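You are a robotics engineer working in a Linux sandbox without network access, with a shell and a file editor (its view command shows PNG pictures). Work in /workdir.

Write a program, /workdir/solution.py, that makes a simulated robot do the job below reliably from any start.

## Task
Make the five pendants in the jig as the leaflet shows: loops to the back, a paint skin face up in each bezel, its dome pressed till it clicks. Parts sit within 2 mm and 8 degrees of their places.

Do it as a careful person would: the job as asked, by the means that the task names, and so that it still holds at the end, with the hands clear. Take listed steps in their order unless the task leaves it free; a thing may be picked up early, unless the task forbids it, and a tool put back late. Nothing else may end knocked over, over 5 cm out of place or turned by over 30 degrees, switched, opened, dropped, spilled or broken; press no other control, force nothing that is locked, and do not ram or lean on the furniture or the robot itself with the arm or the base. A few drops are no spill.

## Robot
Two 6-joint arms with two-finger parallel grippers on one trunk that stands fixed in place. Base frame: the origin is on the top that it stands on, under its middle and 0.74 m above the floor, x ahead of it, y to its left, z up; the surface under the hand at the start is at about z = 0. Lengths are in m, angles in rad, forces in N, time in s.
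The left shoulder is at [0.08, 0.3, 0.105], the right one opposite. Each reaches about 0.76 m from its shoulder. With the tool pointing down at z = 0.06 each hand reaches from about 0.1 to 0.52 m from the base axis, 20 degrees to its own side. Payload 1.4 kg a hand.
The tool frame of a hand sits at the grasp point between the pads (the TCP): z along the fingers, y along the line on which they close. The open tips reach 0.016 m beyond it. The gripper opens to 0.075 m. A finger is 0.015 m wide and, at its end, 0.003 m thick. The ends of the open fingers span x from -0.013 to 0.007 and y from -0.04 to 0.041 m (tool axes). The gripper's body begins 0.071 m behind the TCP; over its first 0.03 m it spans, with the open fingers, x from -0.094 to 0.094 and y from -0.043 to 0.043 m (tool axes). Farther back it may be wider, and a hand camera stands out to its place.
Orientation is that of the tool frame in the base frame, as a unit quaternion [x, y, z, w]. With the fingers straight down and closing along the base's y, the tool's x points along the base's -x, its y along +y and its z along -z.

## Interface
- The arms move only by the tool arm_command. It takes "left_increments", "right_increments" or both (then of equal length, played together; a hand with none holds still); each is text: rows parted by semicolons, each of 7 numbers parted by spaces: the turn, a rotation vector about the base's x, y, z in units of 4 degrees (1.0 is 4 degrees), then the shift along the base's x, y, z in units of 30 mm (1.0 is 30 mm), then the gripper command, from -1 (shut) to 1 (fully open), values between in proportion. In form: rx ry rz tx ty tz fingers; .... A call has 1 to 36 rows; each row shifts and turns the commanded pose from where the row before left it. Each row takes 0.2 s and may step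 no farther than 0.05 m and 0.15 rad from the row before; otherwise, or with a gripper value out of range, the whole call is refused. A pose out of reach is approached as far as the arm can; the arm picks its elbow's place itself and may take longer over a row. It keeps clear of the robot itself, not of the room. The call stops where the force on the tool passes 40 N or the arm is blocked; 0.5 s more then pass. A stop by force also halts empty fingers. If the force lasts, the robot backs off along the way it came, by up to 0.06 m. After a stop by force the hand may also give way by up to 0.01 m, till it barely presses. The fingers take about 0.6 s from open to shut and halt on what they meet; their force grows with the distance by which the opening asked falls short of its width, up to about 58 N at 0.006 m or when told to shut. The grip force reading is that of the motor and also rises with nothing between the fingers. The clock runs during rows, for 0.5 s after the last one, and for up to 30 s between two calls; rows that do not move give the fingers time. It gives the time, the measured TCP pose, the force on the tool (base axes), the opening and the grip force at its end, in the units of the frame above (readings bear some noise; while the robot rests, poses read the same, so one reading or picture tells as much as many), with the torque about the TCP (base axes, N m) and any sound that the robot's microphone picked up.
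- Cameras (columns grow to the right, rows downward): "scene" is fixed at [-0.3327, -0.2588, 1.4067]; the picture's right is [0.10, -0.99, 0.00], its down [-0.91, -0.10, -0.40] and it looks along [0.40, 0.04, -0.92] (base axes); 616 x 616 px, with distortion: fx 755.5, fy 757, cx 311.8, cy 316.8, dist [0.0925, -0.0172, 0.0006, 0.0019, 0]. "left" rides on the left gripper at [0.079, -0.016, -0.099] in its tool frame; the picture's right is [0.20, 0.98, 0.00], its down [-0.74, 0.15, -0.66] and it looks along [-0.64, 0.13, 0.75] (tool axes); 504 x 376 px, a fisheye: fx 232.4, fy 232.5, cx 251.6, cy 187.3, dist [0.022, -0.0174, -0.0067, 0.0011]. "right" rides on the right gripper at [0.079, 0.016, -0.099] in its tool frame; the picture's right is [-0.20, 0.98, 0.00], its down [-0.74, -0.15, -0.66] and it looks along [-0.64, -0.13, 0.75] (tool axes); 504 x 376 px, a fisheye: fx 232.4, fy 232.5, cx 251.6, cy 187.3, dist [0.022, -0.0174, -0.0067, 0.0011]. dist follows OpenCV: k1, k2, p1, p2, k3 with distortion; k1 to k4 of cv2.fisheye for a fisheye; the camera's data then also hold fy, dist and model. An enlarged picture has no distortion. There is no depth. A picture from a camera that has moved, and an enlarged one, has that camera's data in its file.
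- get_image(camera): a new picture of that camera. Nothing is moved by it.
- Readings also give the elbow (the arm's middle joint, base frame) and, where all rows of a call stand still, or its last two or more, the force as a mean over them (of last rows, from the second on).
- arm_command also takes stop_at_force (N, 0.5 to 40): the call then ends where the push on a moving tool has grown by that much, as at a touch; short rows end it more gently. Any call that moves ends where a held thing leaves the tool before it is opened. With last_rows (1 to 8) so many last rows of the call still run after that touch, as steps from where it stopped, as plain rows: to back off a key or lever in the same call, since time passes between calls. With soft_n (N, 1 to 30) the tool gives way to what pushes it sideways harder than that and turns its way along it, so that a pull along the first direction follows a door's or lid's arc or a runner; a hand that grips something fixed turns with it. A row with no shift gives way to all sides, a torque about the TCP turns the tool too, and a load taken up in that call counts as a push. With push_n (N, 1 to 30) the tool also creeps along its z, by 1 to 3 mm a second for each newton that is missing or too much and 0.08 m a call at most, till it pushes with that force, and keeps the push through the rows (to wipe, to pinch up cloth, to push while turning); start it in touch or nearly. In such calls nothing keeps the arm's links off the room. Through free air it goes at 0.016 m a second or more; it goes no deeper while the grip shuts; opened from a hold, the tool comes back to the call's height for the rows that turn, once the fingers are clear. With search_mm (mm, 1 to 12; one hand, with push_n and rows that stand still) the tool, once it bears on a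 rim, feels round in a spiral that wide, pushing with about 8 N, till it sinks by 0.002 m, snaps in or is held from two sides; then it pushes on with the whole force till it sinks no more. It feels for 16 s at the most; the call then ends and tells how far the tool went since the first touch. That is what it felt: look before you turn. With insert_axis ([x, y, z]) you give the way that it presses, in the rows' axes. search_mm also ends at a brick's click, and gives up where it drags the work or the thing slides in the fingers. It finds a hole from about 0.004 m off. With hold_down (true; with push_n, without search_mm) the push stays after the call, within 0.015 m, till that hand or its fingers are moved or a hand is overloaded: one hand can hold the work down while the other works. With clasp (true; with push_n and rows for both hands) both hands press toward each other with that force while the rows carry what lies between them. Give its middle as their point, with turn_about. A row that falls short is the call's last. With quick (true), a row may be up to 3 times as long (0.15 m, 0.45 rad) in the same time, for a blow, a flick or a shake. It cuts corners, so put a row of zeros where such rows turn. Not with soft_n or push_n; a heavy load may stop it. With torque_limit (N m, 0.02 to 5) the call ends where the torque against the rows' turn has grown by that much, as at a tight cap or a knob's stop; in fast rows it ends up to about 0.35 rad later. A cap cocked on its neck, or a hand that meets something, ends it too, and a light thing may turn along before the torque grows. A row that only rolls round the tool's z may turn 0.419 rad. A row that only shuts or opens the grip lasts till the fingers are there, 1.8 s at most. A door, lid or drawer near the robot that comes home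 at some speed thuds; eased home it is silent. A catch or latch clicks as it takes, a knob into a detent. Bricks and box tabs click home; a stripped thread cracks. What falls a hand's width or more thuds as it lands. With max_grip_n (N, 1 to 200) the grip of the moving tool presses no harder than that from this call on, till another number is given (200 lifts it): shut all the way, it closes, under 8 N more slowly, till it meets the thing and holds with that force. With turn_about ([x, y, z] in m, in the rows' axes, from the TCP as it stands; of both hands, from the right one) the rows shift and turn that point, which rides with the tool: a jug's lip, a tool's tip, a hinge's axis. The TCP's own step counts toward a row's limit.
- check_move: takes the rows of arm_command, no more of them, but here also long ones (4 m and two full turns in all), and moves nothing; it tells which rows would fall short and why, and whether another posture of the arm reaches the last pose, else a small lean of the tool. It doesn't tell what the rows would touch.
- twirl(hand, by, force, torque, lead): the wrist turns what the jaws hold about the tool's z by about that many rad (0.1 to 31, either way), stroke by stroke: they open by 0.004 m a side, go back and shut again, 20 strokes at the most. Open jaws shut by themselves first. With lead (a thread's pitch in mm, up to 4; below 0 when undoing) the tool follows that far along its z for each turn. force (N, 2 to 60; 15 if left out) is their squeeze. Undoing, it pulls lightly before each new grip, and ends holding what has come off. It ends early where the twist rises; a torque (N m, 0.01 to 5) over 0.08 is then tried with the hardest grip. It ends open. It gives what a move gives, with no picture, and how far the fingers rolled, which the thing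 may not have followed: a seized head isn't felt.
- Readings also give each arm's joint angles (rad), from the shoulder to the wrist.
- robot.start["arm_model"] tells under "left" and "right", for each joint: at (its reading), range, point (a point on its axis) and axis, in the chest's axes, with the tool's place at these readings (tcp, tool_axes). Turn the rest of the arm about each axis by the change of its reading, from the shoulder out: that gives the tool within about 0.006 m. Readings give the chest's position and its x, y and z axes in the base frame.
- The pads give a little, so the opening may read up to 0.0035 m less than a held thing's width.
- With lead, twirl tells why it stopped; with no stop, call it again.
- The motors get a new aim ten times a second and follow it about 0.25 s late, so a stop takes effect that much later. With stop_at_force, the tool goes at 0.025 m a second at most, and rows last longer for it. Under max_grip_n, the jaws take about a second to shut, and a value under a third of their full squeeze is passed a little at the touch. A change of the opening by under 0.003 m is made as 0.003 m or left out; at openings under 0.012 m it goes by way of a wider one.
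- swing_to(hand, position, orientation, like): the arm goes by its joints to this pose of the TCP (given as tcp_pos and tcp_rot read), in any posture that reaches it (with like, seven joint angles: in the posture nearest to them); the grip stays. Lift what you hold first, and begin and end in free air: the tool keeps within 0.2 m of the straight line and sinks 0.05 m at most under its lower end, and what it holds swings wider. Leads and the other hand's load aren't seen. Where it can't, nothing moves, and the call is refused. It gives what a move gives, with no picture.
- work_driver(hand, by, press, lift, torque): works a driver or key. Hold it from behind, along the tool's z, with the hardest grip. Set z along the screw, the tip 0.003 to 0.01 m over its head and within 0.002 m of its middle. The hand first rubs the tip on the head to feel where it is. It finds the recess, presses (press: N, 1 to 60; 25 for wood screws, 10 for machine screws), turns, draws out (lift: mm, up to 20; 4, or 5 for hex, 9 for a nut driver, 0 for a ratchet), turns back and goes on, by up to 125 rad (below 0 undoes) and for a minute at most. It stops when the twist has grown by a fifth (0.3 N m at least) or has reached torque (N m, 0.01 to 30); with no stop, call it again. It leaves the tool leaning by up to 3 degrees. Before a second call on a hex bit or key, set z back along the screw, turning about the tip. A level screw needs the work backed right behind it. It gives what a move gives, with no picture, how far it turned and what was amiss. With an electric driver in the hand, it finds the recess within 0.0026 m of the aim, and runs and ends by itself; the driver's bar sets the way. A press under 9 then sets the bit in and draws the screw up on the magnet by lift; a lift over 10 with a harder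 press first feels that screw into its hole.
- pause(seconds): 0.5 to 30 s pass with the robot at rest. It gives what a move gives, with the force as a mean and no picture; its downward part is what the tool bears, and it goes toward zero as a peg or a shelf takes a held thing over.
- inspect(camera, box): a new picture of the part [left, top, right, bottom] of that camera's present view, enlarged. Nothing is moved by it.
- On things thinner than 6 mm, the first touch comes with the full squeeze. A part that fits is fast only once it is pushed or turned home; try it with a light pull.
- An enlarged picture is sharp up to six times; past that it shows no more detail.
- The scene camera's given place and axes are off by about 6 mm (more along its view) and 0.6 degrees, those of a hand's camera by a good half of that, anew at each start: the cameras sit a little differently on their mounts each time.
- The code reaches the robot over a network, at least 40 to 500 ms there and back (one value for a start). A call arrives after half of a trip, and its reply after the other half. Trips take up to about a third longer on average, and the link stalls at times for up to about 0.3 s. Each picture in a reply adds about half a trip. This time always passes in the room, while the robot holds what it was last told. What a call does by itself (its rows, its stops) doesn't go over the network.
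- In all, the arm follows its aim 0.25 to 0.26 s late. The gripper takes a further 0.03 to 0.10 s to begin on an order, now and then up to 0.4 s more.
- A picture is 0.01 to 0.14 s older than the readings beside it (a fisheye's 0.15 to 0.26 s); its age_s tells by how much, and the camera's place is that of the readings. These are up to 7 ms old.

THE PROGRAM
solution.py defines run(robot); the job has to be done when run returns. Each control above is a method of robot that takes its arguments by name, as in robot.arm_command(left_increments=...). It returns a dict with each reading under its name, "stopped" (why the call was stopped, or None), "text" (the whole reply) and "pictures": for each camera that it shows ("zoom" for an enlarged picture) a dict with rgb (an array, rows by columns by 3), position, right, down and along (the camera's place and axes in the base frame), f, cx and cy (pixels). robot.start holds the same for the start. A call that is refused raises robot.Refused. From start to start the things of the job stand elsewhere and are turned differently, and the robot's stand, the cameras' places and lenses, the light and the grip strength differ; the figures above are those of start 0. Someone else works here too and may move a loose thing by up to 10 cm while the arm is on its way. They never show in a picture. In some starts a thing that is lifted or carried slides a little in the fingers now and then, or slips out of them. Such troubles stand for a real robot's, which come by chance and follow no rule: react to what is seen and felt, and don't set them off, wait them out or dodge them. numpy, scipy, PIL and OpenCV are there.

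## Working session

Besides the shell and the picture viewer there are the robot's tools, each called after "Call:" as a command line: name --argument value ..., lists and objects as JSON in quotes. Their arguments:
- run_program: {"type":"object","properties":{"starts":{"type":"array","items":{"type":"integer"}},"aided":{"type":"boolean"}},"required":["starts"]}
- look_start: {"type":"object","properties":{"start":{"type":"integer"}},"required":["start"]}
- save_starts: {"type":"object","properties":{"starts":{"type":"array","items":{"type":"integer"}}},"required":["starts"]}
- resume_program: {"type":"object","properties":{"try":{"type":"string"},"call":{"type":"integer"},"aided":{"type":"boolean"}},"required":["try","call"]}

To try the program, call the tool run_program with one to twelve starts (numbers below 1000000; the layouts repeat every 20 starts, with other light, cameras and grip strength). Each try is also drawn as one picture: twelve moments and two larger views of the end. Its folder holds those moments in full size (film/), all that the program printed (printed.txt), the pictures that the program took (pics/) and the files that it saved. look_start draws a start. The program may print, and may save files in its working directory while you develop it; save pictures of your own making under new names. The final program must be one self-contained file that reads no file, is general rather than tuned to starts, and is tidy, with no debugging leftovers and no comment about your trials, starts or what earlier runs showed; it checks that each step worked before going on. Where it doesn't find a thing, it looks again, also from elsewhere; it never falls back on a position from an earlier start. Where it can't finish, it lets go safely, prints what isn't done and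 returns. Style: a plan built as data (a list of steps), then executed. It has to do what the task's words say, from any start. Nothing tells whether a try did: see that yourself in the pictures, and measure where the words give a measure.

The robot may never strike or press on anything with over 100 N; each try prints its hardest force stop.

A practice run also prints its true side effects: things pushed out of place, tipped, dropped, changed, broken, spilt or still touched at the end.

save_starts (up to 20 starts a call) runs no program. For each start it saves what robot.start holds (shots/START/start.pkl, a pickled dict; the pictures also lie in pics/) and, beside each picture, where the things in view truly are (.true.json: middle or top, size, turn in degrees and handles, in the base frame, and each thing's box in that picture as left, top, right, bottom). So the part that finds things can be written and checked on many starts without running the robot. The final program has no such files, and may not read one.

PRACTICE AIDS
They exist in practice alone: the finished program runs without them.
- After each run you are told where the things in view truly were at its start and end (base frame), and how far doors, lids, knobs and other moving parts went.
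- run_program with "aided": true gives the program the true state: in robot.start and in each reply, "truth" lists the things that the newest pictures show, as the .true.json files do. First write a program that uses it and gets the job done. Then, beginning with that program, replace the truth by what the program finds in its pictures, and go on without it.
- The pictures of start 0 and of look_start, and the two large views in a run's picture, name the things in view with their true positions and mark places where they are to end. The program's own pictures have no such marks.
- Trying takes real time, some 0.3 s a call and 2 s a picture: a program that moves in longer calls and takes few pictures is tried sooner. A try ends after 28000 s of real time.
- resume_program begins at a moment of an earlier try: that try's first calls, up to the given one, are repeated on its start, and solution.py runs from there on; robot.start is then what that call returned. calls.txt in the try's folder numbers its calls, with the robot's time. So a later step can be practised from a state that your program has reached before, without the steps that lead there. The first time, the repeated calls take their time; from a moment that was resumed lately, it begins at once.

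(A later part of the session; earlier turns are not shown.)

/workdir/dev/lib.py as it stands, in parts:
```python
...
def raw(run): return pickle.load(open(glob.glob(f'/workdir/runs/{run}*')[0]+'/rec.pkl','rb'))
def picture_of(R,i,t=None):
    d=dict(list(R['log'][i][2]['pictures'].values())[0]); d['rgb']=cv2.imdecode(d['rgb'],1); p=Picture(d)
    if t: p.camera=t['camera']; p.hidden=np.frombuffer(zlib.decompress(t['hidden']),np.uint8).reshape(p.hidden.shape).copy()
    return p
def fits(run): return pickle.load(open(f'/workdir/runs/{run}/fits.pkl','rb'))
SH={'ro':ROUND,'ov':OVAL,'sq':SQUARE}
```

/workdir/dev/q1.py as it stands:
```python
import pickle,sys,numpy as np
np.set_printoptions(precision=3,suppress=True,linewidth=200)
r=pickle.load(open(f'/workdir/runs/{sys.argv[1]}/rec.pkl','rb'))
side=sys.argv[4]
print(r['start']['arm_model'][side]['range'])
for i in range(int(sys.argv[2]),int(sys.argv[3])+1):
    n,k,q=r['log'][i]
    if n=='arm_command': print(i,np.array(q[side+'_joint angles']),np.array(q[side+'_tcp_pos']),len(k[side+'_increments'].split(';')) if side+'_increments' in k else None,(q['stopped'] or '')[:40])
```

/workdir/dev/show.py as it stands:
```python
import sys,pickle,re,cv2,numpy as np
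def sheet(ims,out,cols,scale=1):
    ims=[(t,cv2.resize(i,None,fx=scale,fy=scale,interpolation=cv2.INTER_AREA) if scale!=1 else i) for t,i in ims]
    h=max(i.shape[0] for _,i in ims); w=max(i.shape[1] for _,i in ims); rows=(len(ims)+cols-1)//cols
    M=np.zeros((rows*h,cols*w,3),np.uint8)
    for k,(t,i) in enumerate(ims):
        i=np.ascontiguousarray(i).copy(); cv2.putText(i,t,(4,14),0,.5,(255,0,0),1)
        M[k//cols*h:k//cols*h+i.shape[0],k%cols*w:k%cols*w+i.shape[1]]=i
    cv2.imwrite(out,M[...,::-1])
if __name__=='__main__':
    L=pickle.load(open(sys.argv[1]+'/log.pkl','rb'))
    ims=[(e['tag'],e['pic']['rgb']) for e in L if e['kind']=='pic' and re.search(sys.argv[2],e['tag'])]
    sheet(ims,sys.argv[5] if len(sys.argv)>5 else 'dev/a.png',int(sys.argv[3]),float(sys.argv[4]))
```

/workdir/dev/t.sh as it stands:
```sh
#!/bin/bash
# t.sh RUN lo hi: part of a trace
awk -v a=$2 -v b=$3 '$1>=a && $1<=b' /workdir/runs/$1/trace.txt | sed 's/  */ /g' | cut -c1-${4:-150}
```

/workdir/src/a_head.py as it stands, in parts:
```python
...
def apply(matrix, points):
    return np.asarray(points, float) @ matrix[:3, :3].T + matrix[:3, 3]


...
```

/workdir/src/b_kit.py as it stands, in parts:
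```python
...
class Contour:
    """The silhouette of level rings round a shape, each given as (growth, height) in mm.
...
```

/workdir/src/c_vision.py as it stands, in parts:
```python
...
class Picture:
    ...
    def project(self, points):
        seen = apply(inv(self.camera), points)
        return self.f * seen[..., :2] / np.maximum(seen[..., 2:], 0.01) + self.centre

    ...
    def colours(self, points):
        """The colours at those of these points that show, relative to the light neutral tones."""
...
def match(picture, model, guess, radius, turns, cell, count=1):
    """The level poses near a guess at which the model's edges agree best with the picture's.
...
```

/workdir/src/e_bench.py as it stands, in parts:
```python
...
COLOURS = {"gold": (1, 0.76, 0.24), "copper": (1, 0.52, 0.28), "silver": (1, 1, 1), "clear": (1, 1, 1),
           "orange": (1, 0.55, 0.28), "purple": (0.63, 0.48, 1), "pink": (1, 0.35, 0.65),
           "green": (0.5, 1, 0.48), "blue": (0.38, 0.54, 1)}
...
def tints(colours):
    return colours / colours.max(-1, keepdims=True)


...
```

View /workdir/dev/a.png

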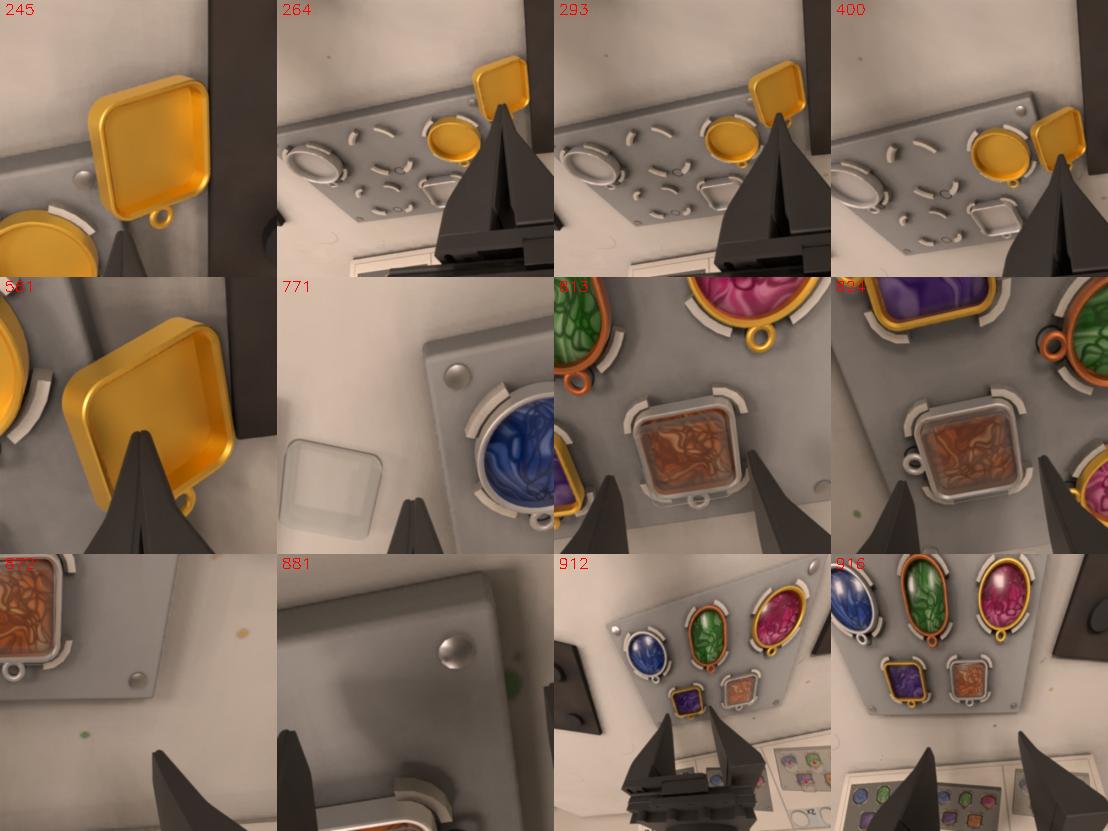

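```bash
cd /workdir/dev; export OMP_NUM_THREADS=1; ./t.sh 057_start4 771 884 130 | grep -v "notice_stray\|within\|^[0-9]* lower\|view_nest\|look_at_nest"; python3 v.py 057_start4 770,795,802,812,822,828 3 0.8 raw
```

```text
771 PRINT To seat the clear square dome: DROPPED 9 mm off.
772 == look_over [ 222. -388.]
774 fit JIG_AND_PLATE 0.79/610 x1 [ 0.1 0.1 -0.1 | -2.05 -1.26 -1.04] register
775 noticed clear square dome [ 236. -420. -0.] -112 0.77 notice_parts
775 choose clear square dome right turn 90 lean 0 spare 7.0 tips 4.0 cost 0.0 spin 270 seat
775 == approach clear square dome 
778 fit BOARD 1.00/86 x1 [ 1.0 -0.4 2.4 | -2.24 12.02 3.07] register
779 locate sq-dome True 0.90/100 x2 [ 0.6 -2.6 -2.7 | 0.36 -2.08 4.77] sight tilt 3 z 4.8
779 == pick clear square dome 
781 locate sq-dome True 1.00/100 x1 [ -0.4 0.3 -0.1 | 1.59 0.55 0.14] sight tilt 2 z 5.0
783 locate sq-dome True 0.99/100 x1 [ 0.2 -0.2 -0.2 | -0.49 0.42 -1.00] sight tilt 3 z 4.0
785 locate sq-dome True 0.99/100 x1 [ 0.1 -0.1 -0.1 | 0.09 -0.33 -0.25] sight tilt 3 z 3.7
786 play {'max_grip_n': 15} w 32.6 F [-0.1, -0.2, 1.5] z 6.9 
788 locate sq-dome True 1.00/61 x1 [ -1.3 1.1 0.8 | 0.16 -0.21 0.82] pick tilt 2 z 28.9
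788 == put clear square dome 
792 fit JIG_AND_PLATE 0.85/661 x2 [ -1.5 1.3 -2.1 | 1.56 8.90 -2.95] register
797 play {'max_grip_n': 15} w 44.6 F [-0.4, -0.4, 0.7] z 28.5 
798 == is_seated right clear square dome 
799 locate sq-dome False 0.00/0 x82 [ 0.0 0.0 0.0 | 0.00 0.00 0.00] is_seated tilt 0 z 21.0
799 -> False [ -0.0 -0.0 -90.1 | 0.01 -0.00 0.00]
799 == tuck clear square dome 
801 fit JIG_AND_PLATE 0.83/740 x1 [ 0.2 0.3 -0.0 | 0.31 0.87 -0.75] register
810 play {'max_grip_n': 15} w 33.6 F [0.0, 0.0, 0.6] z 28.5 
811 play {'max_grip_n': 15} w 45.6 F [-0.1, 0.4, 0.5] z 28.4 
812 == is_seated right clear square dome 
813 locate sq-dome False 0.00/0 x82 [ 0.0 0.0 0.0 | 0.00 0.00 0.00] is_seated tilt 0 z 21.0
813 -> False [ 0.0 0.0 -90.2 | -0.47 -0.04 -0.00]
813 == tuck clear square dome 
816 fit JIG_AND_PLATE 0.81/590 x2 [ 0.5 -0.3 -0.2 | 0.18 5.57 2.12] register
821 play {'max_grip_n': 15} w 33.6 F [-1.2, 0.8, -0.3] z 26.2 
822 play {'max_grip_n': 15} w 45.6 F [-1.0, -0.4, 0.7] z 26.2 
823 == is_seated right clear square dome 
824 locate sq-dome True 0.94/49 x3 [ 3.9 -0.4 0.5 | 0.00 -2.54 -1.89] is_seated tilt 4 z 19.1
824 -> False [ 2.7 -3.3 -89.1 | -3.59 -0.41 -1.89]
824 PRINT To seat the clear square dome: the clear square dome did not come to rest in its seat.
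825 == visit clear square dome
828 fit JIG_AND_PLATE 0.83/753 x2 [ -0.5 0.4 -0.2 | 0.19 -4.34 -2.85] register
828 == is_seated right clear square dome 
829 locate sq-dome False 0.00/0 x82 [ 0.0 0.0 -0.0 | 0.00 0.00 0.00] is_seated tilt 0 z 21.0
829 -> False [ -0.0 -0.1 -89.6 | -3.01 -0.07 -0.00]
829 == tuck clear square dome 
831 fit JIG_AND_PLATE 0.83/740 x1 [ -0.0 0.2 0.0 | -0.20 -0.36 -0.48] register
836 play {'max_grip_n': 15} w 33.6 F [0.0, 0.1, 0.0] z 27.4 
837 play {'max_grip_n': 15} w 45.6 F [-0.1, -0.8, 0.8] z 27.3 
838 == is_seated right clear square dome 
839 locate sq-dome False 0.00/0 x82 [ 0.0 0.0 -0.0 | 0.00 0.00 0.00] is_seated tilt 0 z 21.0
839 -> False [ -0.0 -0.0 -89.6 | -3.01 -0.03 -0.00]
839 == tuck clear square dome 
842 fit JIG_AND_PLATE 0.81/592 x2 [ 0.4 -0.3 -0.1 | -0.10 5.43 1.61] register
853 play {'max_grip_n': 15} w 33.8 F [-0.1, 0.6, 0.5] z 27.2 
854 play {'max_grip_n': 15} w 45.8 F [-0.2, 0.3, 0.9] z 27.2 
855 == is_seated right clear square dome 
856 locate sq-dome True 0.85/53 x1 [ 3.0 2.5 -2.8 | -0.69 -0.54 -2.54] is_seated tilt 4 z 18.5
856 -> False [ 4.3 -0.4 -91.8 | -4.13 0.26 -2.54]
856 choose clear square dome right turn 105 lean 0 spare 7.0 tips 5.5 cost 14.7 spin 270 POST
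856 == approach clear square dome 
859 fit JIG_AND_PLATE 0.80/748 x1 [ -0.3 0.4 -0.1 | 0.37 -3.01 -2.61] register
860 locate sq-dome False 0.00/0 x160 [ -0.0 0.0 0.0 | 0.00 -0.00 0.00] sight tilt 4 z 18.5
860 == look_over [ 293. -249.]
862 fit JIG_AND_PLATE 0.82/742 x1 [ -0.4 -0.2 0.0 | 1.03 -1.17 -0.22] register
872 == look_over [ 293. -199.]
874 fit JIG_AND_PLATE 0.84/647 x1 [ -0.1 0.3 0.3 | -1.45 3.30 -0.01] register
875 noticed clear square dome [ 314. -204. 16.] -88 0.26 notice_parts
875 choose clear square dome right turn 270 lean 0 spare 7.0 tips 4.0 cost 0.0 spin 90 seat
875 == approach clear square dome 
878 fit JIG_AND_PLATE 0.84/512 x2 [ 0.4 0.2 -0.3 | -2.96 -1.67 -1.92] register
879 locate sq-dome True 0.54/100 x160 [ 0.2 -0.5 0.0 | -1.13 2.99 0.02] sight tilt 0 z 16.0
879 == pick clear square dome 
881 locate sq-dome False 0.46/100 x15 [ -0.2 -0.0 -0.1 | 0.37 0.73 -2.01] sight tilt 0 z 14.0
881 PRINT To seat the clear square dome: the clear square dome is not where it was.
882 choose clear square dome right turn 90 lean 0 spare 7.0 tips 4.0 cost 0.0 spin 270 seat
882 == approach clear square dome 
```

View /workdir/dev/a.png

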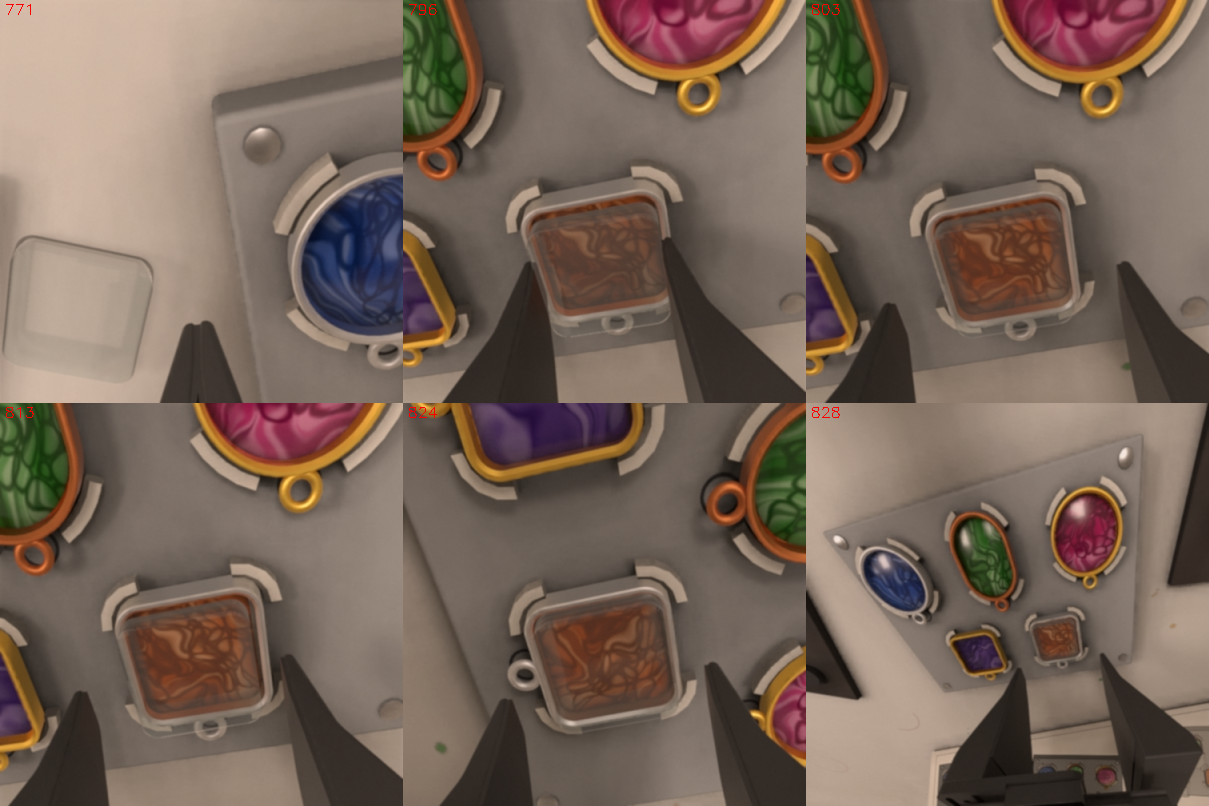

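```bash
cd /workdir/dev; export OMP_NUM_THREADS=1; cat > l5.py <<'E'
from lib import *
R=raw('057_start4')
for i,(cx,cy) in ((796,(193,255)),(803,(197,255)),(813,(195,255)),(824,(200,260))):
    while R['log'][i][0]!='inspect': i-=1
    p=picture_of(R,i); s=1/0.8
    flat=p.rgb[::4,::4].reshape(-1,3); neutral=flat[np.ptp(flat,axis=1)<.3*flat.max(1)+2]; g=neutral.mean(1); white=np.median(neutral[g>=np.percentile(g,80)],axis=0)
    c=cv2.blur(p.rgb,(3,3))[int(cy*s)-35:int(cy*s)+35,int(cx*s)-50:int(cx*s)+50].reshape(-1,3); t=tints((c+1)/(white+1))
    print(i,white,np.percentile(t.min(1),[2,6,25,50,75]).round(2),np.mean(t.min(1)<.48).round(2))
E
python3 l5.py; grep -ln "vivid\|is_glazed" *.py
```

```text
796 [149. 131. 119.] [0.63 0.64 0.67 0.7  0.72] 0.0
803 [146. 129. 116.] [0.39 0.41 0.44 0.46 0.49] 0.66
813 [150. 133. 119.] [0.39 0.42 0.45 0.47 0.5 ] 0.64
824 [137. 119. 105.] [0.4  0.42 0.49 0.56 0.6 ] 0.23
```

```bash
cd /workdir/dev; export OMP_NUM_THREADS=1; sed -n 1,30p trace.py | cut -c1-260; ls ../runs/055_start122
```

```text
# ---- dev trace hooks
def _instrument(G,index,say):
    import sys,zlib
    TR=[]; ctx={}; inv=G['inv']; untwist=G['untwist']
    def six(T): d=untwist(T); return '[%5.1f %5.1f %5.1f | %6.2f %6.2f %6.2f]'%(*(d[:3]*57.2958),*(d[3:]*1000))
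    def mname(m):
        for k in G['HEIGHTS']:
            for s in ('ROUND','OVAL','SQUARE'):
                for fl in (False,True):
                    if m is G['part_model'](k,G[s],fl): return s.lower()[:2]+'-'+k+'^'*fl
        return next((n for n,v in G.items() if v is m),'other')
    def caller(fr):
        while fr.f_code.co_name in ('locate','measure_sides','<listcomp>'): fr=fr.f_back
        return fr.f_code.co_name
    f0=G['fit']
    def fit_(p,m,guess,sigma,reach,start=None,**k):
        f=f0(p,m,guess,sigma,reach,start,**k); who=sys._getframe(1).f_code.co_name
        if who in('upright','aslant'): who='measure'
        TR.append(dict(i=index(),camera=p.camera,hidden=zlib.compress(p.hidden.tobytes(),1),name=mname(m),guess=guess,pose=f.pose,support=f.support,count=f.count,who=who,sigma=sigma))
        if who not in ('sightings','<genexpr>','notice_fixture','measure','seek','find_standing','find_leaning'): say('   fit',mname(m),'%.2f/%d'%(f.support,f.count),six(inv(guess)@f.pose),who)
        return f
    G['fit']=fit_
    A=G['Arm']; l0=A.lower
    def lower(s,goal,*a,**k):
        l0(s,goal,*a,**k); say('lower',s.side[0],(goal[:3,3]*1000).round(1),six(inv(goal)@s.hand),'lag',(s.lag*1000).round(0).astype(int))
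    A.lower=lower
    w0=G['within']
    def within(h,g,*a):
        r=w0(h,g,*a); say('within',six(inv(g)@h),r); return r
calls.txt
film
film.png
fits.pkl
pics
printed.txt
rec.pkl
solution.py
trace.txt
```

```bash
cd /workdir/dev; export OMP_NUM_THREADS=1; cat > l6.py <<'E'
from lib import *
import re,collections
S=collections.defaultdict(list)
for run in sorted(os.path.basename(d) for d in glob.glob('../runs/05[2357]_*')):
    try: R=raw(run); TR=fits(run)
    except Exception as e: continue
    lines=open(f'../runs/{run}/trace.txt').read().splitlines(); flipped=False
    for n,l in enumerate(lines):
        m=re.match(r'(\d+)\s+== is_seated \w+ (\w+) (\w+) (skin|dome)',l)
        if not m: continue
        i=int(m[1])+1; ok=next(x for x in lines[n:] if '->' in x)
        t=[t for t in TR if t['i']==i and t['who']=='look_at_nest']
        if not t: continue
        t=t[-1]; p=picture_of(R,i,t); p.hidden[:]=0
        pts=Contour(SH[m[3][:2]],[(-7,9),(-11,9)]).rings.reshape(-1,3); c=tints(p.colours(apply(t['pose'],pts)))
        med=np.median(c,0); hue=(med-med.min())/np.ptp(med); col=min(('orange','purple','pink','green','blue'),key=lambda k:np.linalg.norm(hue-(np.array(COLOURS[k])-min(COLOURS[k]))/np.ptp(COLOURS[k])))
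        S[col,m[4],'True' in ok].append((*np.percentile(c.min(1),[6,30,50]),run[4:],i))
for k in sorted(S):
    a=np.array([x[:3] for x in S[k]]); print(k,len(a),'p6',a[:,0].min().round(2),a[:,0].max().round(2),'p30',a[:,1].min().round(2),a[:,1].max().round(2),'p50',a[:,2].min().round(2),a[:,2].max().round(2), [x[3:] for x in S[k]][:8] if not k[2] else '')
E
time python3 l6.py
```

```text
('blue', 'dome', True) 31 p6 0.56 0.64 p30 0.61 0.69 p50 0.65 0.72 
('blue', 'skin', True) 33 p6 0.1 0.23 p30 0.21 0.44 p50 0.28 0.48 
('green', 'dome', True) 31 p6 0.66 0.75 p30 0.73 0.82 p50 0.76 0.83 
('green', 'skin', True) 32 p6 0.22 0.34 p30 0.32 0.5 p50 0.47 0.58 
('orange', 'dome', False) 6 p6 0.38 0.43 p30 0.43 0.51 p50 0.45 0.57 [('start4', 799), ('start4', 813), ('start4', 824), ('start4', 829), ('start4', 839), ('start4', 856)]
('orange', 'dome', True) 32 p6 0.5 0.62 p30 0.54 0.68 p50 0.57 0.71 
('orange', 'skin', False) 1 p6 0.04 0.04 p30 0.24 0.24 p50 0.29 0.29 [('start103', 289)]
('orange', 'skin', True) 34 p6 0.03 0.05 p30 0.09 0.19 p50 0.2 0.3 
('pink', 'dome', False) 2 p6 0.43 0.44 p30 0.5 0.51 p50 0.56 0.58 [('start6', 635), ('start6', 654)]
('pink', 'dome', True) 32 p6 0.53 0.68 p30 0.59 0.73 p50 0.63 0.76 
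('pink', 'skin', True) 34 p6 0.05 0.09 p30 0.1 0.21 p50 0.19 0.38 
('purple', 'dome', True) 32 p6 0.61 0.77 p30 0.68 0.83 p50 0.71 0.85 
('purple', 'skin', True) 34 p6 0.17 0.48 p30 0.34 0.55 p50 0.43 0.59 
real	0m15.482s
user	0m8.509s
sys	0m2.189s
```

```bash
cd /workdir/dev; export OMP_NUM_THREADS=1; cat > l7.py <<'E'
from lib import *
import re,collections
S=collections.defaultdict(list); ims=[]
for run in sorted(os.path.basename(d) for d in glob.glob('../runs/0[345]*')):
    if not os.path.exists(f'../runs/{run}/trace.txt'): continue
    lines=open(f'../runs/{run}/trace.txt').read().splitlines(); R=None
    for n,l in enumerate(lines):
        m=re.match(r'(\d+)\s+== is_seated \w+ (\w+) (\w+) (dome)',l)
        if not m: continue
        i=int(m[1])+1; ok='True' in next((x for x in lines[n:] if '->' in x),'True')
        if ok: continue
        if R is None:
            try: R=raw(run); TR=fits(run)
            except Exception: break
        t=[t for t in TR if t['i']==i and t['who']=='look_at_nest']
        if not t: continue
        t=t[-1]; p=picture_of(R,i,t); p.hidden[:]=0
        c=tints(p.colours(apply(t['pose'],Contour(SH[m[3][:2]],[(-k,9) for k in (1,2,4,7,11)]).rings.reshape(-1,3))))
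        med=np.median(c,0); hue=(med-med.min())/np.ptp(med); col=min(('orange','purple','pink','green','blue'),key=lambda k:np.linalg.norm(hue-(np.array(COLOURS[k])-min(COLOURS[k]))/np.ptp(COLOURS[k])))
        lim=min(.48,min(COLOURS[col])+.04); a,b=np.mean(c.min(1)<.48),np.mean(c.min(1)<lim)
        if lim<.48:
            print(run,i,col,'%.2f %.2f'%(a,b),'CHANGES' if b<.06 else '')
            if b<.06: u=p.project(t['pose'][:3,3]).astype(int); ims.append((run[4:]+' %d'%i,cv2.getRectSubPix(p.rgb.astype(np.uint8),(260,260),tuple(map(float,u)))))
sheet(ims[:20],'a.png',5,.9)
E
time python3 l7.py
```

```text
036_start58 1149 pink 0.10 0.00 CHANGES
036_start58 1165 pink 0.07 0.00 CHANGES
036_start58 1192 pink 0.06 0.00 CHANGES
040_start58 872 orange 0.27 0.00 CHANGES
040_start58 884 orange 0.25 0.00 CHANGES
040_start58 901 orange 0.15 0.00 CHANGES
040_start58 906 orange 0.30 0.00 CHANGES
040_start58 920 orange 0.29 0.00 CHANGES
040_start58 937 orange 0.17 0.00 CHANGES
040_start58 1779 pink 0.09 0.00 CHANGES
040_start58 1795 pink 0.09 0.00 CHANGES
045_start72 830 blue 0.52 0.33 
045_start72 843 blue 0.49 0.31 
045_start72 855 blue 0.34 0.23 
045_start74 563 pink 0.86 0.60 
045_start74 580 pink 0.81 0.58 
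045_start74 594 pink 0.72 0.49 
051_start74 4 pink 0.86 0.60 
051_start74 15 pink 0.82 0.57 
051_start74 31 pink 0.76 0.53 
057_start4 799 orange 0.20 0.00 CHANGES
057_start4 813 orange 0.20 0.00 CHANGES
057_start4 824 orange 0.10 0.00 CHANGES
057_start4 829 orange 0.28 0.00 CHANGES
057_start4 839 orange 0.23 0.00 CHANGES
057_start4 856 orange 0.10 0.00 CHANGES
057_start6 635 pink 0.08 0.00 CHANGES
057_start6 654 pink 0.09 0.00 CHANGES
real	0m4.671s
user	0m1.558s
sys	0m0.523s
```

View /workdir/dev/a.png

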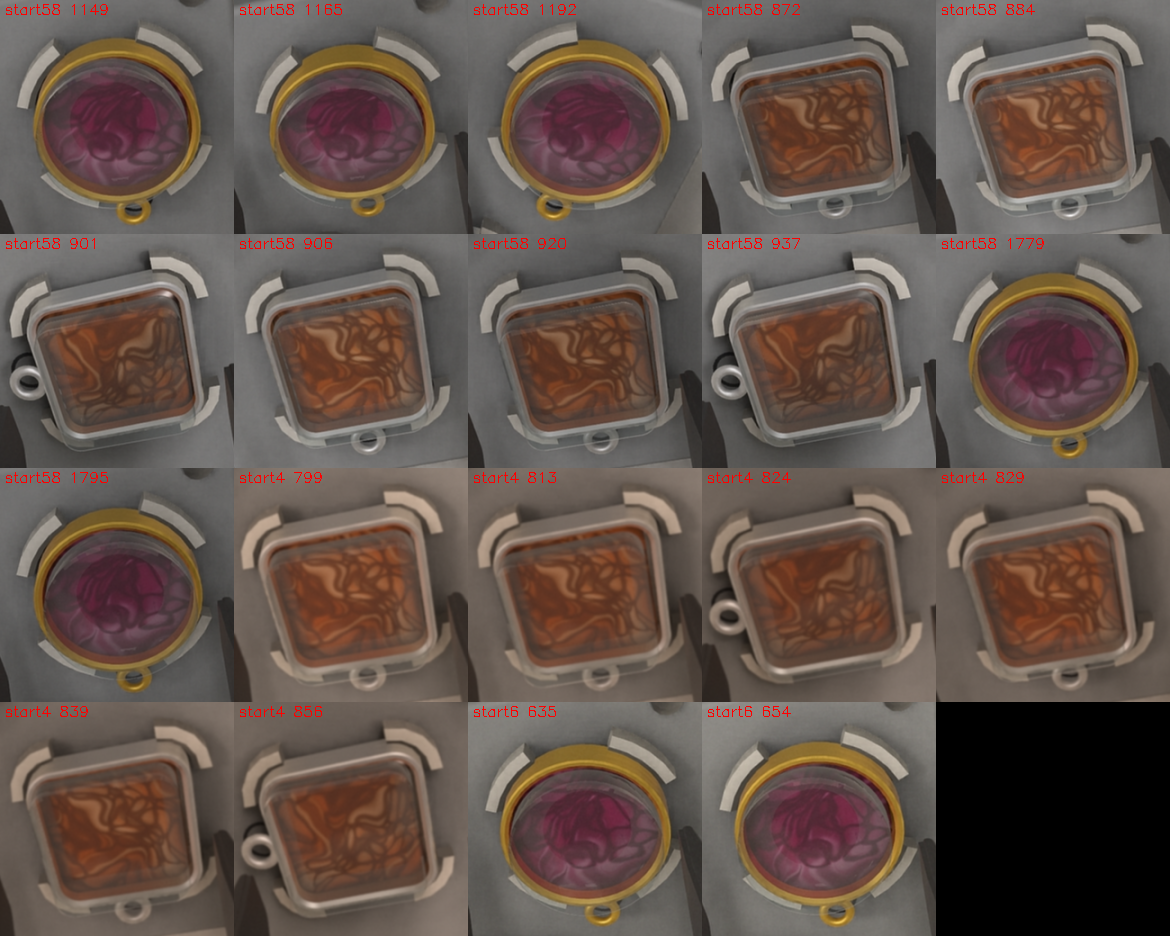

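```bash
cd /workdir/dev; export OMP_NUM_THREADS=1; ./t.sh 057_start0 915 1025 130 | grep -v "notice_stray\|within\|^[0-9]* lower\|view_nest\|look_at_nest\|register"; python3 v.py 057_start0 769,788,812,850,922,934,954,966,986,998,1016,1135 4 0.55 raw
```

```text
916 choose purple square skin right turn 90 lean 0 spare 7.0 tips 1.7 cost 30.5 spin 270 POST
916 == approach purple square skin 
920 locate sq-skin True 0.85/115 x29 [ -1.0 1.2 3.8 | 14.44 13.90 -2.75] sight tilt 2 z -2.8
922 choose purple square skin right turn 90 lean 0 spare 7.0 tips 1.7 cost 29.6 spin 270 POST
922 == approach purple square skin 
925 locate sq-skin True 0.91/115 x1 [ 1.6 -0.7 -3.8 | -0.38 -0.03 0.07] sight tilt 1 z 0.1
927 choose purple square skin right turn 90 lean 0 spare 7.0 tips 1.7 cost 30.8 spin 270 POST
927 == slide purple square skin [ 273. -176.]
928 play {'max_grip_n': 15} w 0.0 F [-0.5, 0.9, 0.6] z 42.2 
932 locate sq-skin True 0.94/109 x1 [ -1.4 0.1 3.5 | 1.21 -1.36 0.24] sight tilt 1 z 0.3
934 locate sq-skin True 0.82/98 x3 [ -0.4 -0.3 -0.1 | 0.35 0.37 0.81] sight tilt 1 z 1.1
934 locate sq-skin^ True 0.82/98 x3 [ -0.4 -0.3 -0.1 | 0.35 0.37 0.81] sight tilt 1 z 1.1
947 choose purple square skin right turn 270 lean 0 spare 3.5 tips 0.6 cost 2.0 spin 90 POST
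947 == approach purple square skin 
951 locate sq-skin True 0.82/115 x160 [ 0.2 2.8 -0.4 | -4.51 -16.06 -0.58] sight tilt 3 z 1.1
951 locate sq-skin^ False 0.00/0 x160 [ -0.0 0.0 -0.0 | -0.00 -0.00 0.00] sight tilt 1 z 1.3
953 choose purple square skin right turn 45 lean 0 spare 7.0 tips 0.6 cost 2.4 spin 0 POST
953 == approach purple square skin 
957 locate sq-skin True 0.93/114 x2 [ -0.1 -2.0 0.7 | 3.69 0.38 -1.35] sight tilt 2 z -0.5
959 choose purple square skin right turn 90 lean 0 spare 7.0 tips 1.7 cost 30.0 spin 270 POST
959 == slide purple square skin [ 273. -173.]
960 play {'max_grip_n': 15} w 0.0 F [0.1, -0.1, 0.0] z 45.8 
964 locate sq-skin True 0.97/107 x1 [ 0.4 -1.2 -0.4 | -0.45 -0.41 0.00] sight tilt 1 z 0.0
966 locate sq-skin True 0.90/99 x1 [ -0.1 -0.3 -0.1 | 0.61 0.03 0.18] sight tilt 1 z 0.2
979 choose purple square skin right turn 270 lean 0 spare 3.5 tips 0.6 cost 2.0 spin 90 POST
979 == approach purple square skin 
983 locate sq-skin True 0.95/116 x89 [ 0.2 1.0 0.3 | 0.01 -16.86 -4.77] sight tilt 1 z -4.7
985 choose purple square skin right turn 30 lean -6 spare 7.0 tips 0.6 cost 3.0 spin 0 POST
985 == approach purple square skin 
989 locate sq-skin True 0.95/115 x1 [ 0.6 -0.3 0.4 | 0.16 2.49 -0.51] sight tilt 0 z -0.5
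991 choose purple square skin right turn 0 lean 0 spare 3.5 tips 1.7 cost 23.9 spin 0 POST
991 == slide purple square skin [ 274. -181.]
992 play {'max_grip_n': 15} w 0.0 F [0.5, -0.1, 0.7] z 40.3 
996 locate sq-skin True 0.93/107 x1 [ -0.6 -0.6 -0.5 | -0.38 -0.33 -0.59] sight tilt 1 z -0.6
998 locate sq-skin True 0.88/101 x1 [ -0.3 -0.0 -0.2 | 0.36 -0.14 0.27] sight tilt 1 z 0.3
1009 choose purple square skin right turn 270 lean 0 spare 7.0 tips 0.6 cost 0.0 spin 90 seat
1009 == approach purple square skin 
1013 locate sq-skin True 0.96/114 x2 [ 0.8 0.5 -3.1 | 2.74 -10.29 -0.85] sight tilt 0 z -0.4
1015 choose purple square skin right turn 90 lean 0 spare 7.0 tips 1.7 cost 30.4 spin 270 POST
1015 == approach purple square skin 
1019 locate sq-skin True 0.87/114 x2 [ 0.5 -0.2 3.4 | 11.73 0.49 -1.00] sight tilt 0 z -1.0
1021 choose purple square skin right turn 75 lean 0 spare 7.0 tips 1.7 cost 33.0 spin 270 POST
1021 == slide purple square skin [ 272. -173.]
1022 play {'max_grip_n': 15} w 0.0 F [0.1, -0.2, -0.9] z 42.3 
```

View /workdir/dev/a.png

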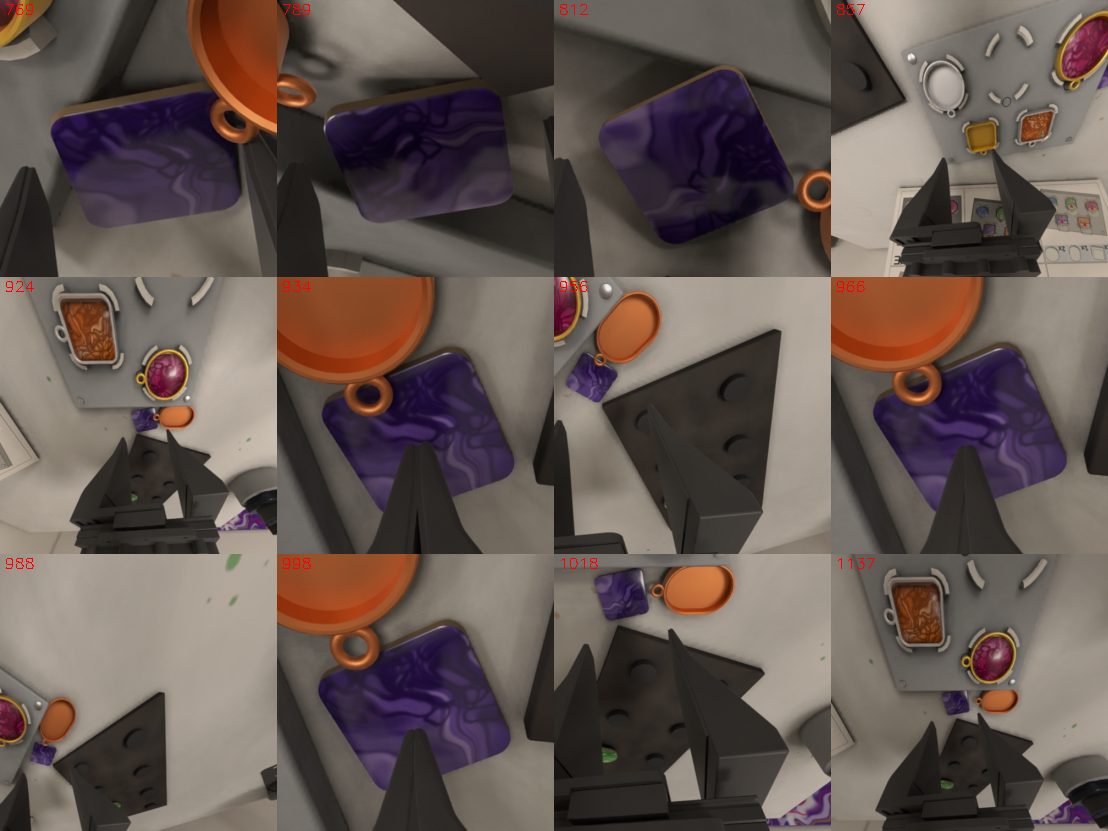

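```bash
cd /workdir/dev; export OMP_NUM_THREADS=1; ./t.sh 057_start6 425 500 150 | grep -v "notice_stray\|within\|view_nest\|look_at_nest"; python3 q1.py 057_start6 440 468 right; sed -n 447,449p ../runs/057_start6/calls.txt | cut -c1-400
```

```text
425 locate sq-dome^ True 0.91/100 x1 [ -0.0 0.1 0.1 | -0.23 0.07 -0.08] sight tilt 0 z 15.6
426 lower r [ 221.7 -437.2 22.6] [ 0.2 0.1 -0.1 | -0.23 -0.35 -0.85] lag [-4 1 13 12 5 -2]
427 locate sq-dome^ True 0.97/100 x1 [ 0.1 0.0 -0.1 | 0.36 -0.19 -0.44] sight tilt 0 z 15.1
428 play {'max_grip_n': 15} w 32.8 F [0.3, 1.0, 0.3] z 21.1 
430 locate sq-dome^ True 1.00/63 x1 [ 0.3 0.4 -0.0 | -0.17 0.21 0.40] pick tilt 1 z 38.4
430 == turn_over clear square dome
432 lower r [ 361.7 -198.7 42. ] [ -0.7 -0.8 -0.0 | 5.10 -4.19 -4.51] lag [ 6 -7 0 19 1 3]
433 fit JIG_AND_PLATE 0.78/297 x1 [ -1.3 1.0 -0.0 | -0.80 0.30 -4.69] register
434 lower r [ 362.6 -198.4 22. ] [ 0.1 -0.1 0.1 | 0.20 1.19 0.25] lag [ 6 -8 2 18 -1 4]
435 fit JIG_AND_PLATE 0.70/277 x44 [ 0.1 -0.0 -0.0 | -0.39 -0.53 -0.12] register
436 play {'max_grip_n': 2.5} w 33.0 F [-0.4, 0.5, 0.3] z 22.4 
445 == set_aside clear square dome 
446 play {} w 33.0 F [0.3, 0.5, 0.3] z 73.1 right hand out of reach, approached as far as the arm can: row 17 (row 17: the arm would meet the robot's 
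446 PRINT To seat the clear square dome: the right arm was halted: out of reach.
447 == turn_over clear square dome
448 play {} w 33.0 F [-0.5, 0.4, 0.3] z 72.9 right hand out of reach, approached as far as the arm can: row 3 (row 3: the arm would meet the robot's b
448 PRINT To seat the clear square dome: the right arm was halted: out of reach.
449 == turn_over clear square dome
451 lower r [ 362.1 -198.1 42. ] [ -0.5 1.1 0.9 | -5.73 -1.58 6.27] lag [ -9 3 14 -13 13 6]
452 fit JIG_AND_PLATE 0.80/298 x1 [ 0.2 -0.1 0.1 | -0.28 0.49 -0.28] register
453 lower r [ 362.5 -197.7 22. ] [ 0.0 -0.1 -0.4 | 0.53 -1.18 -1.42] lag [-8 3 10 -8 13 3]
454 fit JIG_AND_PLATE 0.68/288 x44 [ -0.0 0.1 -0.0 | 0.80 -0.16 0.05] register
455 lower r [ 362.4 -198.5 22. ] [ 0.1 -0.1 0.1 | 0.56 0.73 0.07] lag [-8 3 11 -9 12 4]
456 fit JIG_AND_PLATE 0.69/285 x44 [ -0.1 -0.0 -0.0 | -0.18 -0.04 0.23] register
457 play {'max_grip_n': 2.5} w 33.0 F [-0.4, 1.4, 0.4] z 21.8 
466 == set_aside clear square dome 
467 play {} w 33.0 F [1.2, -0.1, -0.6] z 74.4 right hand out of reach, approached as far as the arm can: row 16 (row 16: the arm would meet the robot'
467 PRINT To seat the clear square dome: the right arm was halted: out of reach.
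468 == set_aside clear square dome
471 lower r [ 94.6 -497. 22.3] [ -0.0 -0.1 -0.9 | 1.90 -1.15 1.22] lag [ 2 9 11 -15 10 -3]
472 lower r [ 94.6 -497. 13.3] [ 0.4 0.4 -0.1 | -1.58 0.07 8.68] lag [ 2 19 20 -27 13 -4]
473 play {'max_grip_n': 15} w 45.0 F [0.2, 0.3, -0.5] z 22.4 
474 == visit gold square bezel
476 lower r [ 292.6 -313.9 50. ] [ -0.5 0.1 0.2 | 0.21 0.16 -1.84] lag [ 3 3 18 -16 15 0]
477 fit JIG_AND_PLATE 0.86/737 x1 [ -0.0 -0.6 0.0 | 0.84 -0.98 -0.07] register
477 == is_seated right gold square bezel 
478 locate sq-bezel True 0.93/246 x1 [ -0.1 0.1 -0.2 | 0.03 0.19 -0.29] is_seated tilt 0 z 15.7
478 -> True [ 0.0 0.0 -0.6 | 0.04 -0.55 0.00]
479 choose clear round dome right turn 0 lean 0 spare 7.0 tips 4.0 cost 0.0 spin 0 seat
479 == approach clear round dome 
481 lower r [ 196.6 -499.7 46. ] [ -0.1 -0.2 0.1 | 0.36 1.34 2.66] lag [ -2 3 26 -24 12 -3]
482 fit BOARD 1.00/169 x1 [ 0.0 -0.4 -0.1 | 1.23 2.81 2.12] register
483 locate ro-dome True 0.91/92 x1 [ -0.5 -0.1 -0.0 | 2.60 2.66 -3.47] sight tilt 1 z 11.5
483 == pick clear round dome 
484 lower r [ 201.7 -504.1 27.7] [ -0.1 -0.1 0.0 | -0.53 -0.15 -0.70] lag [ -3 4 24 -22 10 -4]
485 locate ro-dome True 0.91/92 x1 [ 0.4 0.1 0.0 | -0.22 -0.47 1.02] sight tilt 0 z 12.6
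486 lower r [ 201.2 -503.9 16.6] [ -0.1 -0.1 -0.2 | -0.46 -0.68 -0.76] lag [ -4 4 21 -21 9 -6]
487 locate ro-dome True 0.96/92 x1 [ -0.0 -0.0 0.0 | 0.05 -0.97 0.89] sight tilt 0 z 13.4
488 lower r [ 200.2 -504. 17.4] [ -0.1 -0.2 -0.1 | -0.98 -1.42 0.34] lag [ -4 8 18 -20 7 -7]
489 locate ro-dome True 0.95/92 x1 [ -0.1 0.1 0.0 | -0.51 0.22 0.37] sight tilt 0 z 13.8
490 lower r [ 200.5 -503.5 17.8] [ 0.2 0.2 -0.1 | -0.19 -0.09 0.38] lag [ -3 9 18 -21 10 -6]
491 locate ro-dome True 0.92/92 x1 [ 0.0 0.2 -0.0 | 0.26 -0.15 -0.21] sight tilt 0 z 13.6
492 play {'max_grip_n': 15} w 34.8 F [0.6, 0.0, 0.9] z 17.1 
494 locate ro-dome True 0.93/72 x1 [ 0.7 -1.1 0.0 | -0.06 1.07 -0.67] pick tilt 1 z 34.0
494 == put clear round dome 
496 lower r [ 228.2 -344. 49.1] [ -0.1 0.1 -0.2 | -0.71 -1.21 -1.05] lag [ -4 10 9 -13 10 -10]
498 fit JIG_AND_PLATE 0.91/579 x1 [ -0.4 0.0 0.0 | 0.86 -0.48 -1.48] register
499 lower r [ 228. -344.9 35.1] [ -0.1 0.0 -0.1 | 1.00 1.17 0.96] lag [ -2 7 14 -15 10 -9]
[[-2.58309, 3.01942], [-1.53589, 2.05949], [0.0, 0.0], [0.03491, 3.05433], [-1.53589, 1.53589], [0.03491, 3.10669], [-2.05949, 2.05949]]
440 [ 0.436 -0.178  0.     2.381  0.414  1.803  0.403] [ 0.334 -0.196  0.041] 5 
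441 [ 0.445 -0.215  0.     2.421  0.377  1.815  0.408] [ 0.331 -0.196  0.041] 5 
442 [ 0.464 -0.265  0.     2.468  0.354  1.831  0.422] [ 0.324 -0.196  0.042] 5 
443 [ 0.48  -0.307  0.     2.51   0.328  1.845  0.436] [ 0.319 -0.196  0.042] 5 
444 [ 0.489 -0.332  0.     2.536  0.312  1.855  0.445] [ 0.316 -0.196  0.041] 5 
445 [ 0.503 -0.384  0.     2.435  0.648  1.826  0.464] [ 0.276 -0.207  0.056] 4 
446 [-1.04  -0.702  0.     2.473  0.853  1.665  0.175] [ 0.145 -0.462  0.086] 23 
447 [-1.04  -0.702  0.     2.471  0.853  1.667  0.175] [ 0.145 -0.462  0.086] 3 
448 [-1.03  -0.7    0.     2.471  0.857  1.662  0.175] [ 0.147 -0.46   0.086] 18 
449 [-1.03  -0.7    0.     2.471  0.857  1.662  0.175] [ 0.147 -0.46   0.086] 3 
450 [ 0.389 -0.11   0.     2.152  0.635  1.744  0.347] [ 0.35  -0.196  0.077] 18 
451 [ 0.394 -0.094  0.     2.211  0.545  1.742  0.358] [ 0.352 -0.193  0.06 ] 18 
453 [ 0.382 -0.051  0.     2.288  0.417  1.759  0.368] [ 0.356 -0.198  0.033] 18 
455 [ 0.379 -0.052  0.     2.279  0.426  1.758  0.356] [ 0.357 -0.199  0.035] 18 
457 [ 0.379 -0.052  0.     2.281  0.426  1.758  0.356] [ 0.356 -0.199  0.035] 2 
458 [ 0.4   -0.086  0.     2.321  0.428  1.768  0.37 ] [ 0.344 -0.198  0.032] 5 
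459 [ 0.412 -0.117  0.     2.34   0.438  1.773  0.38 ] [ 0.337 -0.198  0.034] 5 
460 [ 0.415 -0.14   0.     2.353  0.431  1.782  0.384] [ 0.337 -0.198  0.037] 5 
461 [ 0.429 -0.169  0.     2.379  0.41   1.801  0.396] [ 0.335 -0.198  0.039] 5 
462 [ 0.454 -0.209  0.     2.414  0.401  1.824  0.417] [ 0.328 -0.197  0.04 ] 5 
463 [ 0.464 -0.241  0.     2.45   0.391  1.824  0.426] [ 0.32  -0.197  0.038] 5 
464 [ 0.473 -0.255  0.     2.466  0.393  1.826  0.433] [ 0.315 -0.197  0.036] 5 
465 [ 0.473 -0.271  0.     2.473  0.401  1.826  0.435] [ 0.312 -0.198  0.037] 5 
466 [ 0.471 -0.339  0.     2.34   0.688  1.817  0.435] [ 0.292 -0.207  0.073] 4 
467 [-0.853 -0.716  0.     2.468  0.885  1.665  0.182] [ 0.17  -0.439  0.088] 23 
468 [-0.853 -0.716  0.     2.468  0.885  1.665  0.182] [ 0.17  -0.439  0.088] 3 
447 910.6 s arm_command
448 911.9 s arm_command
449 913.3 s arm_command
```

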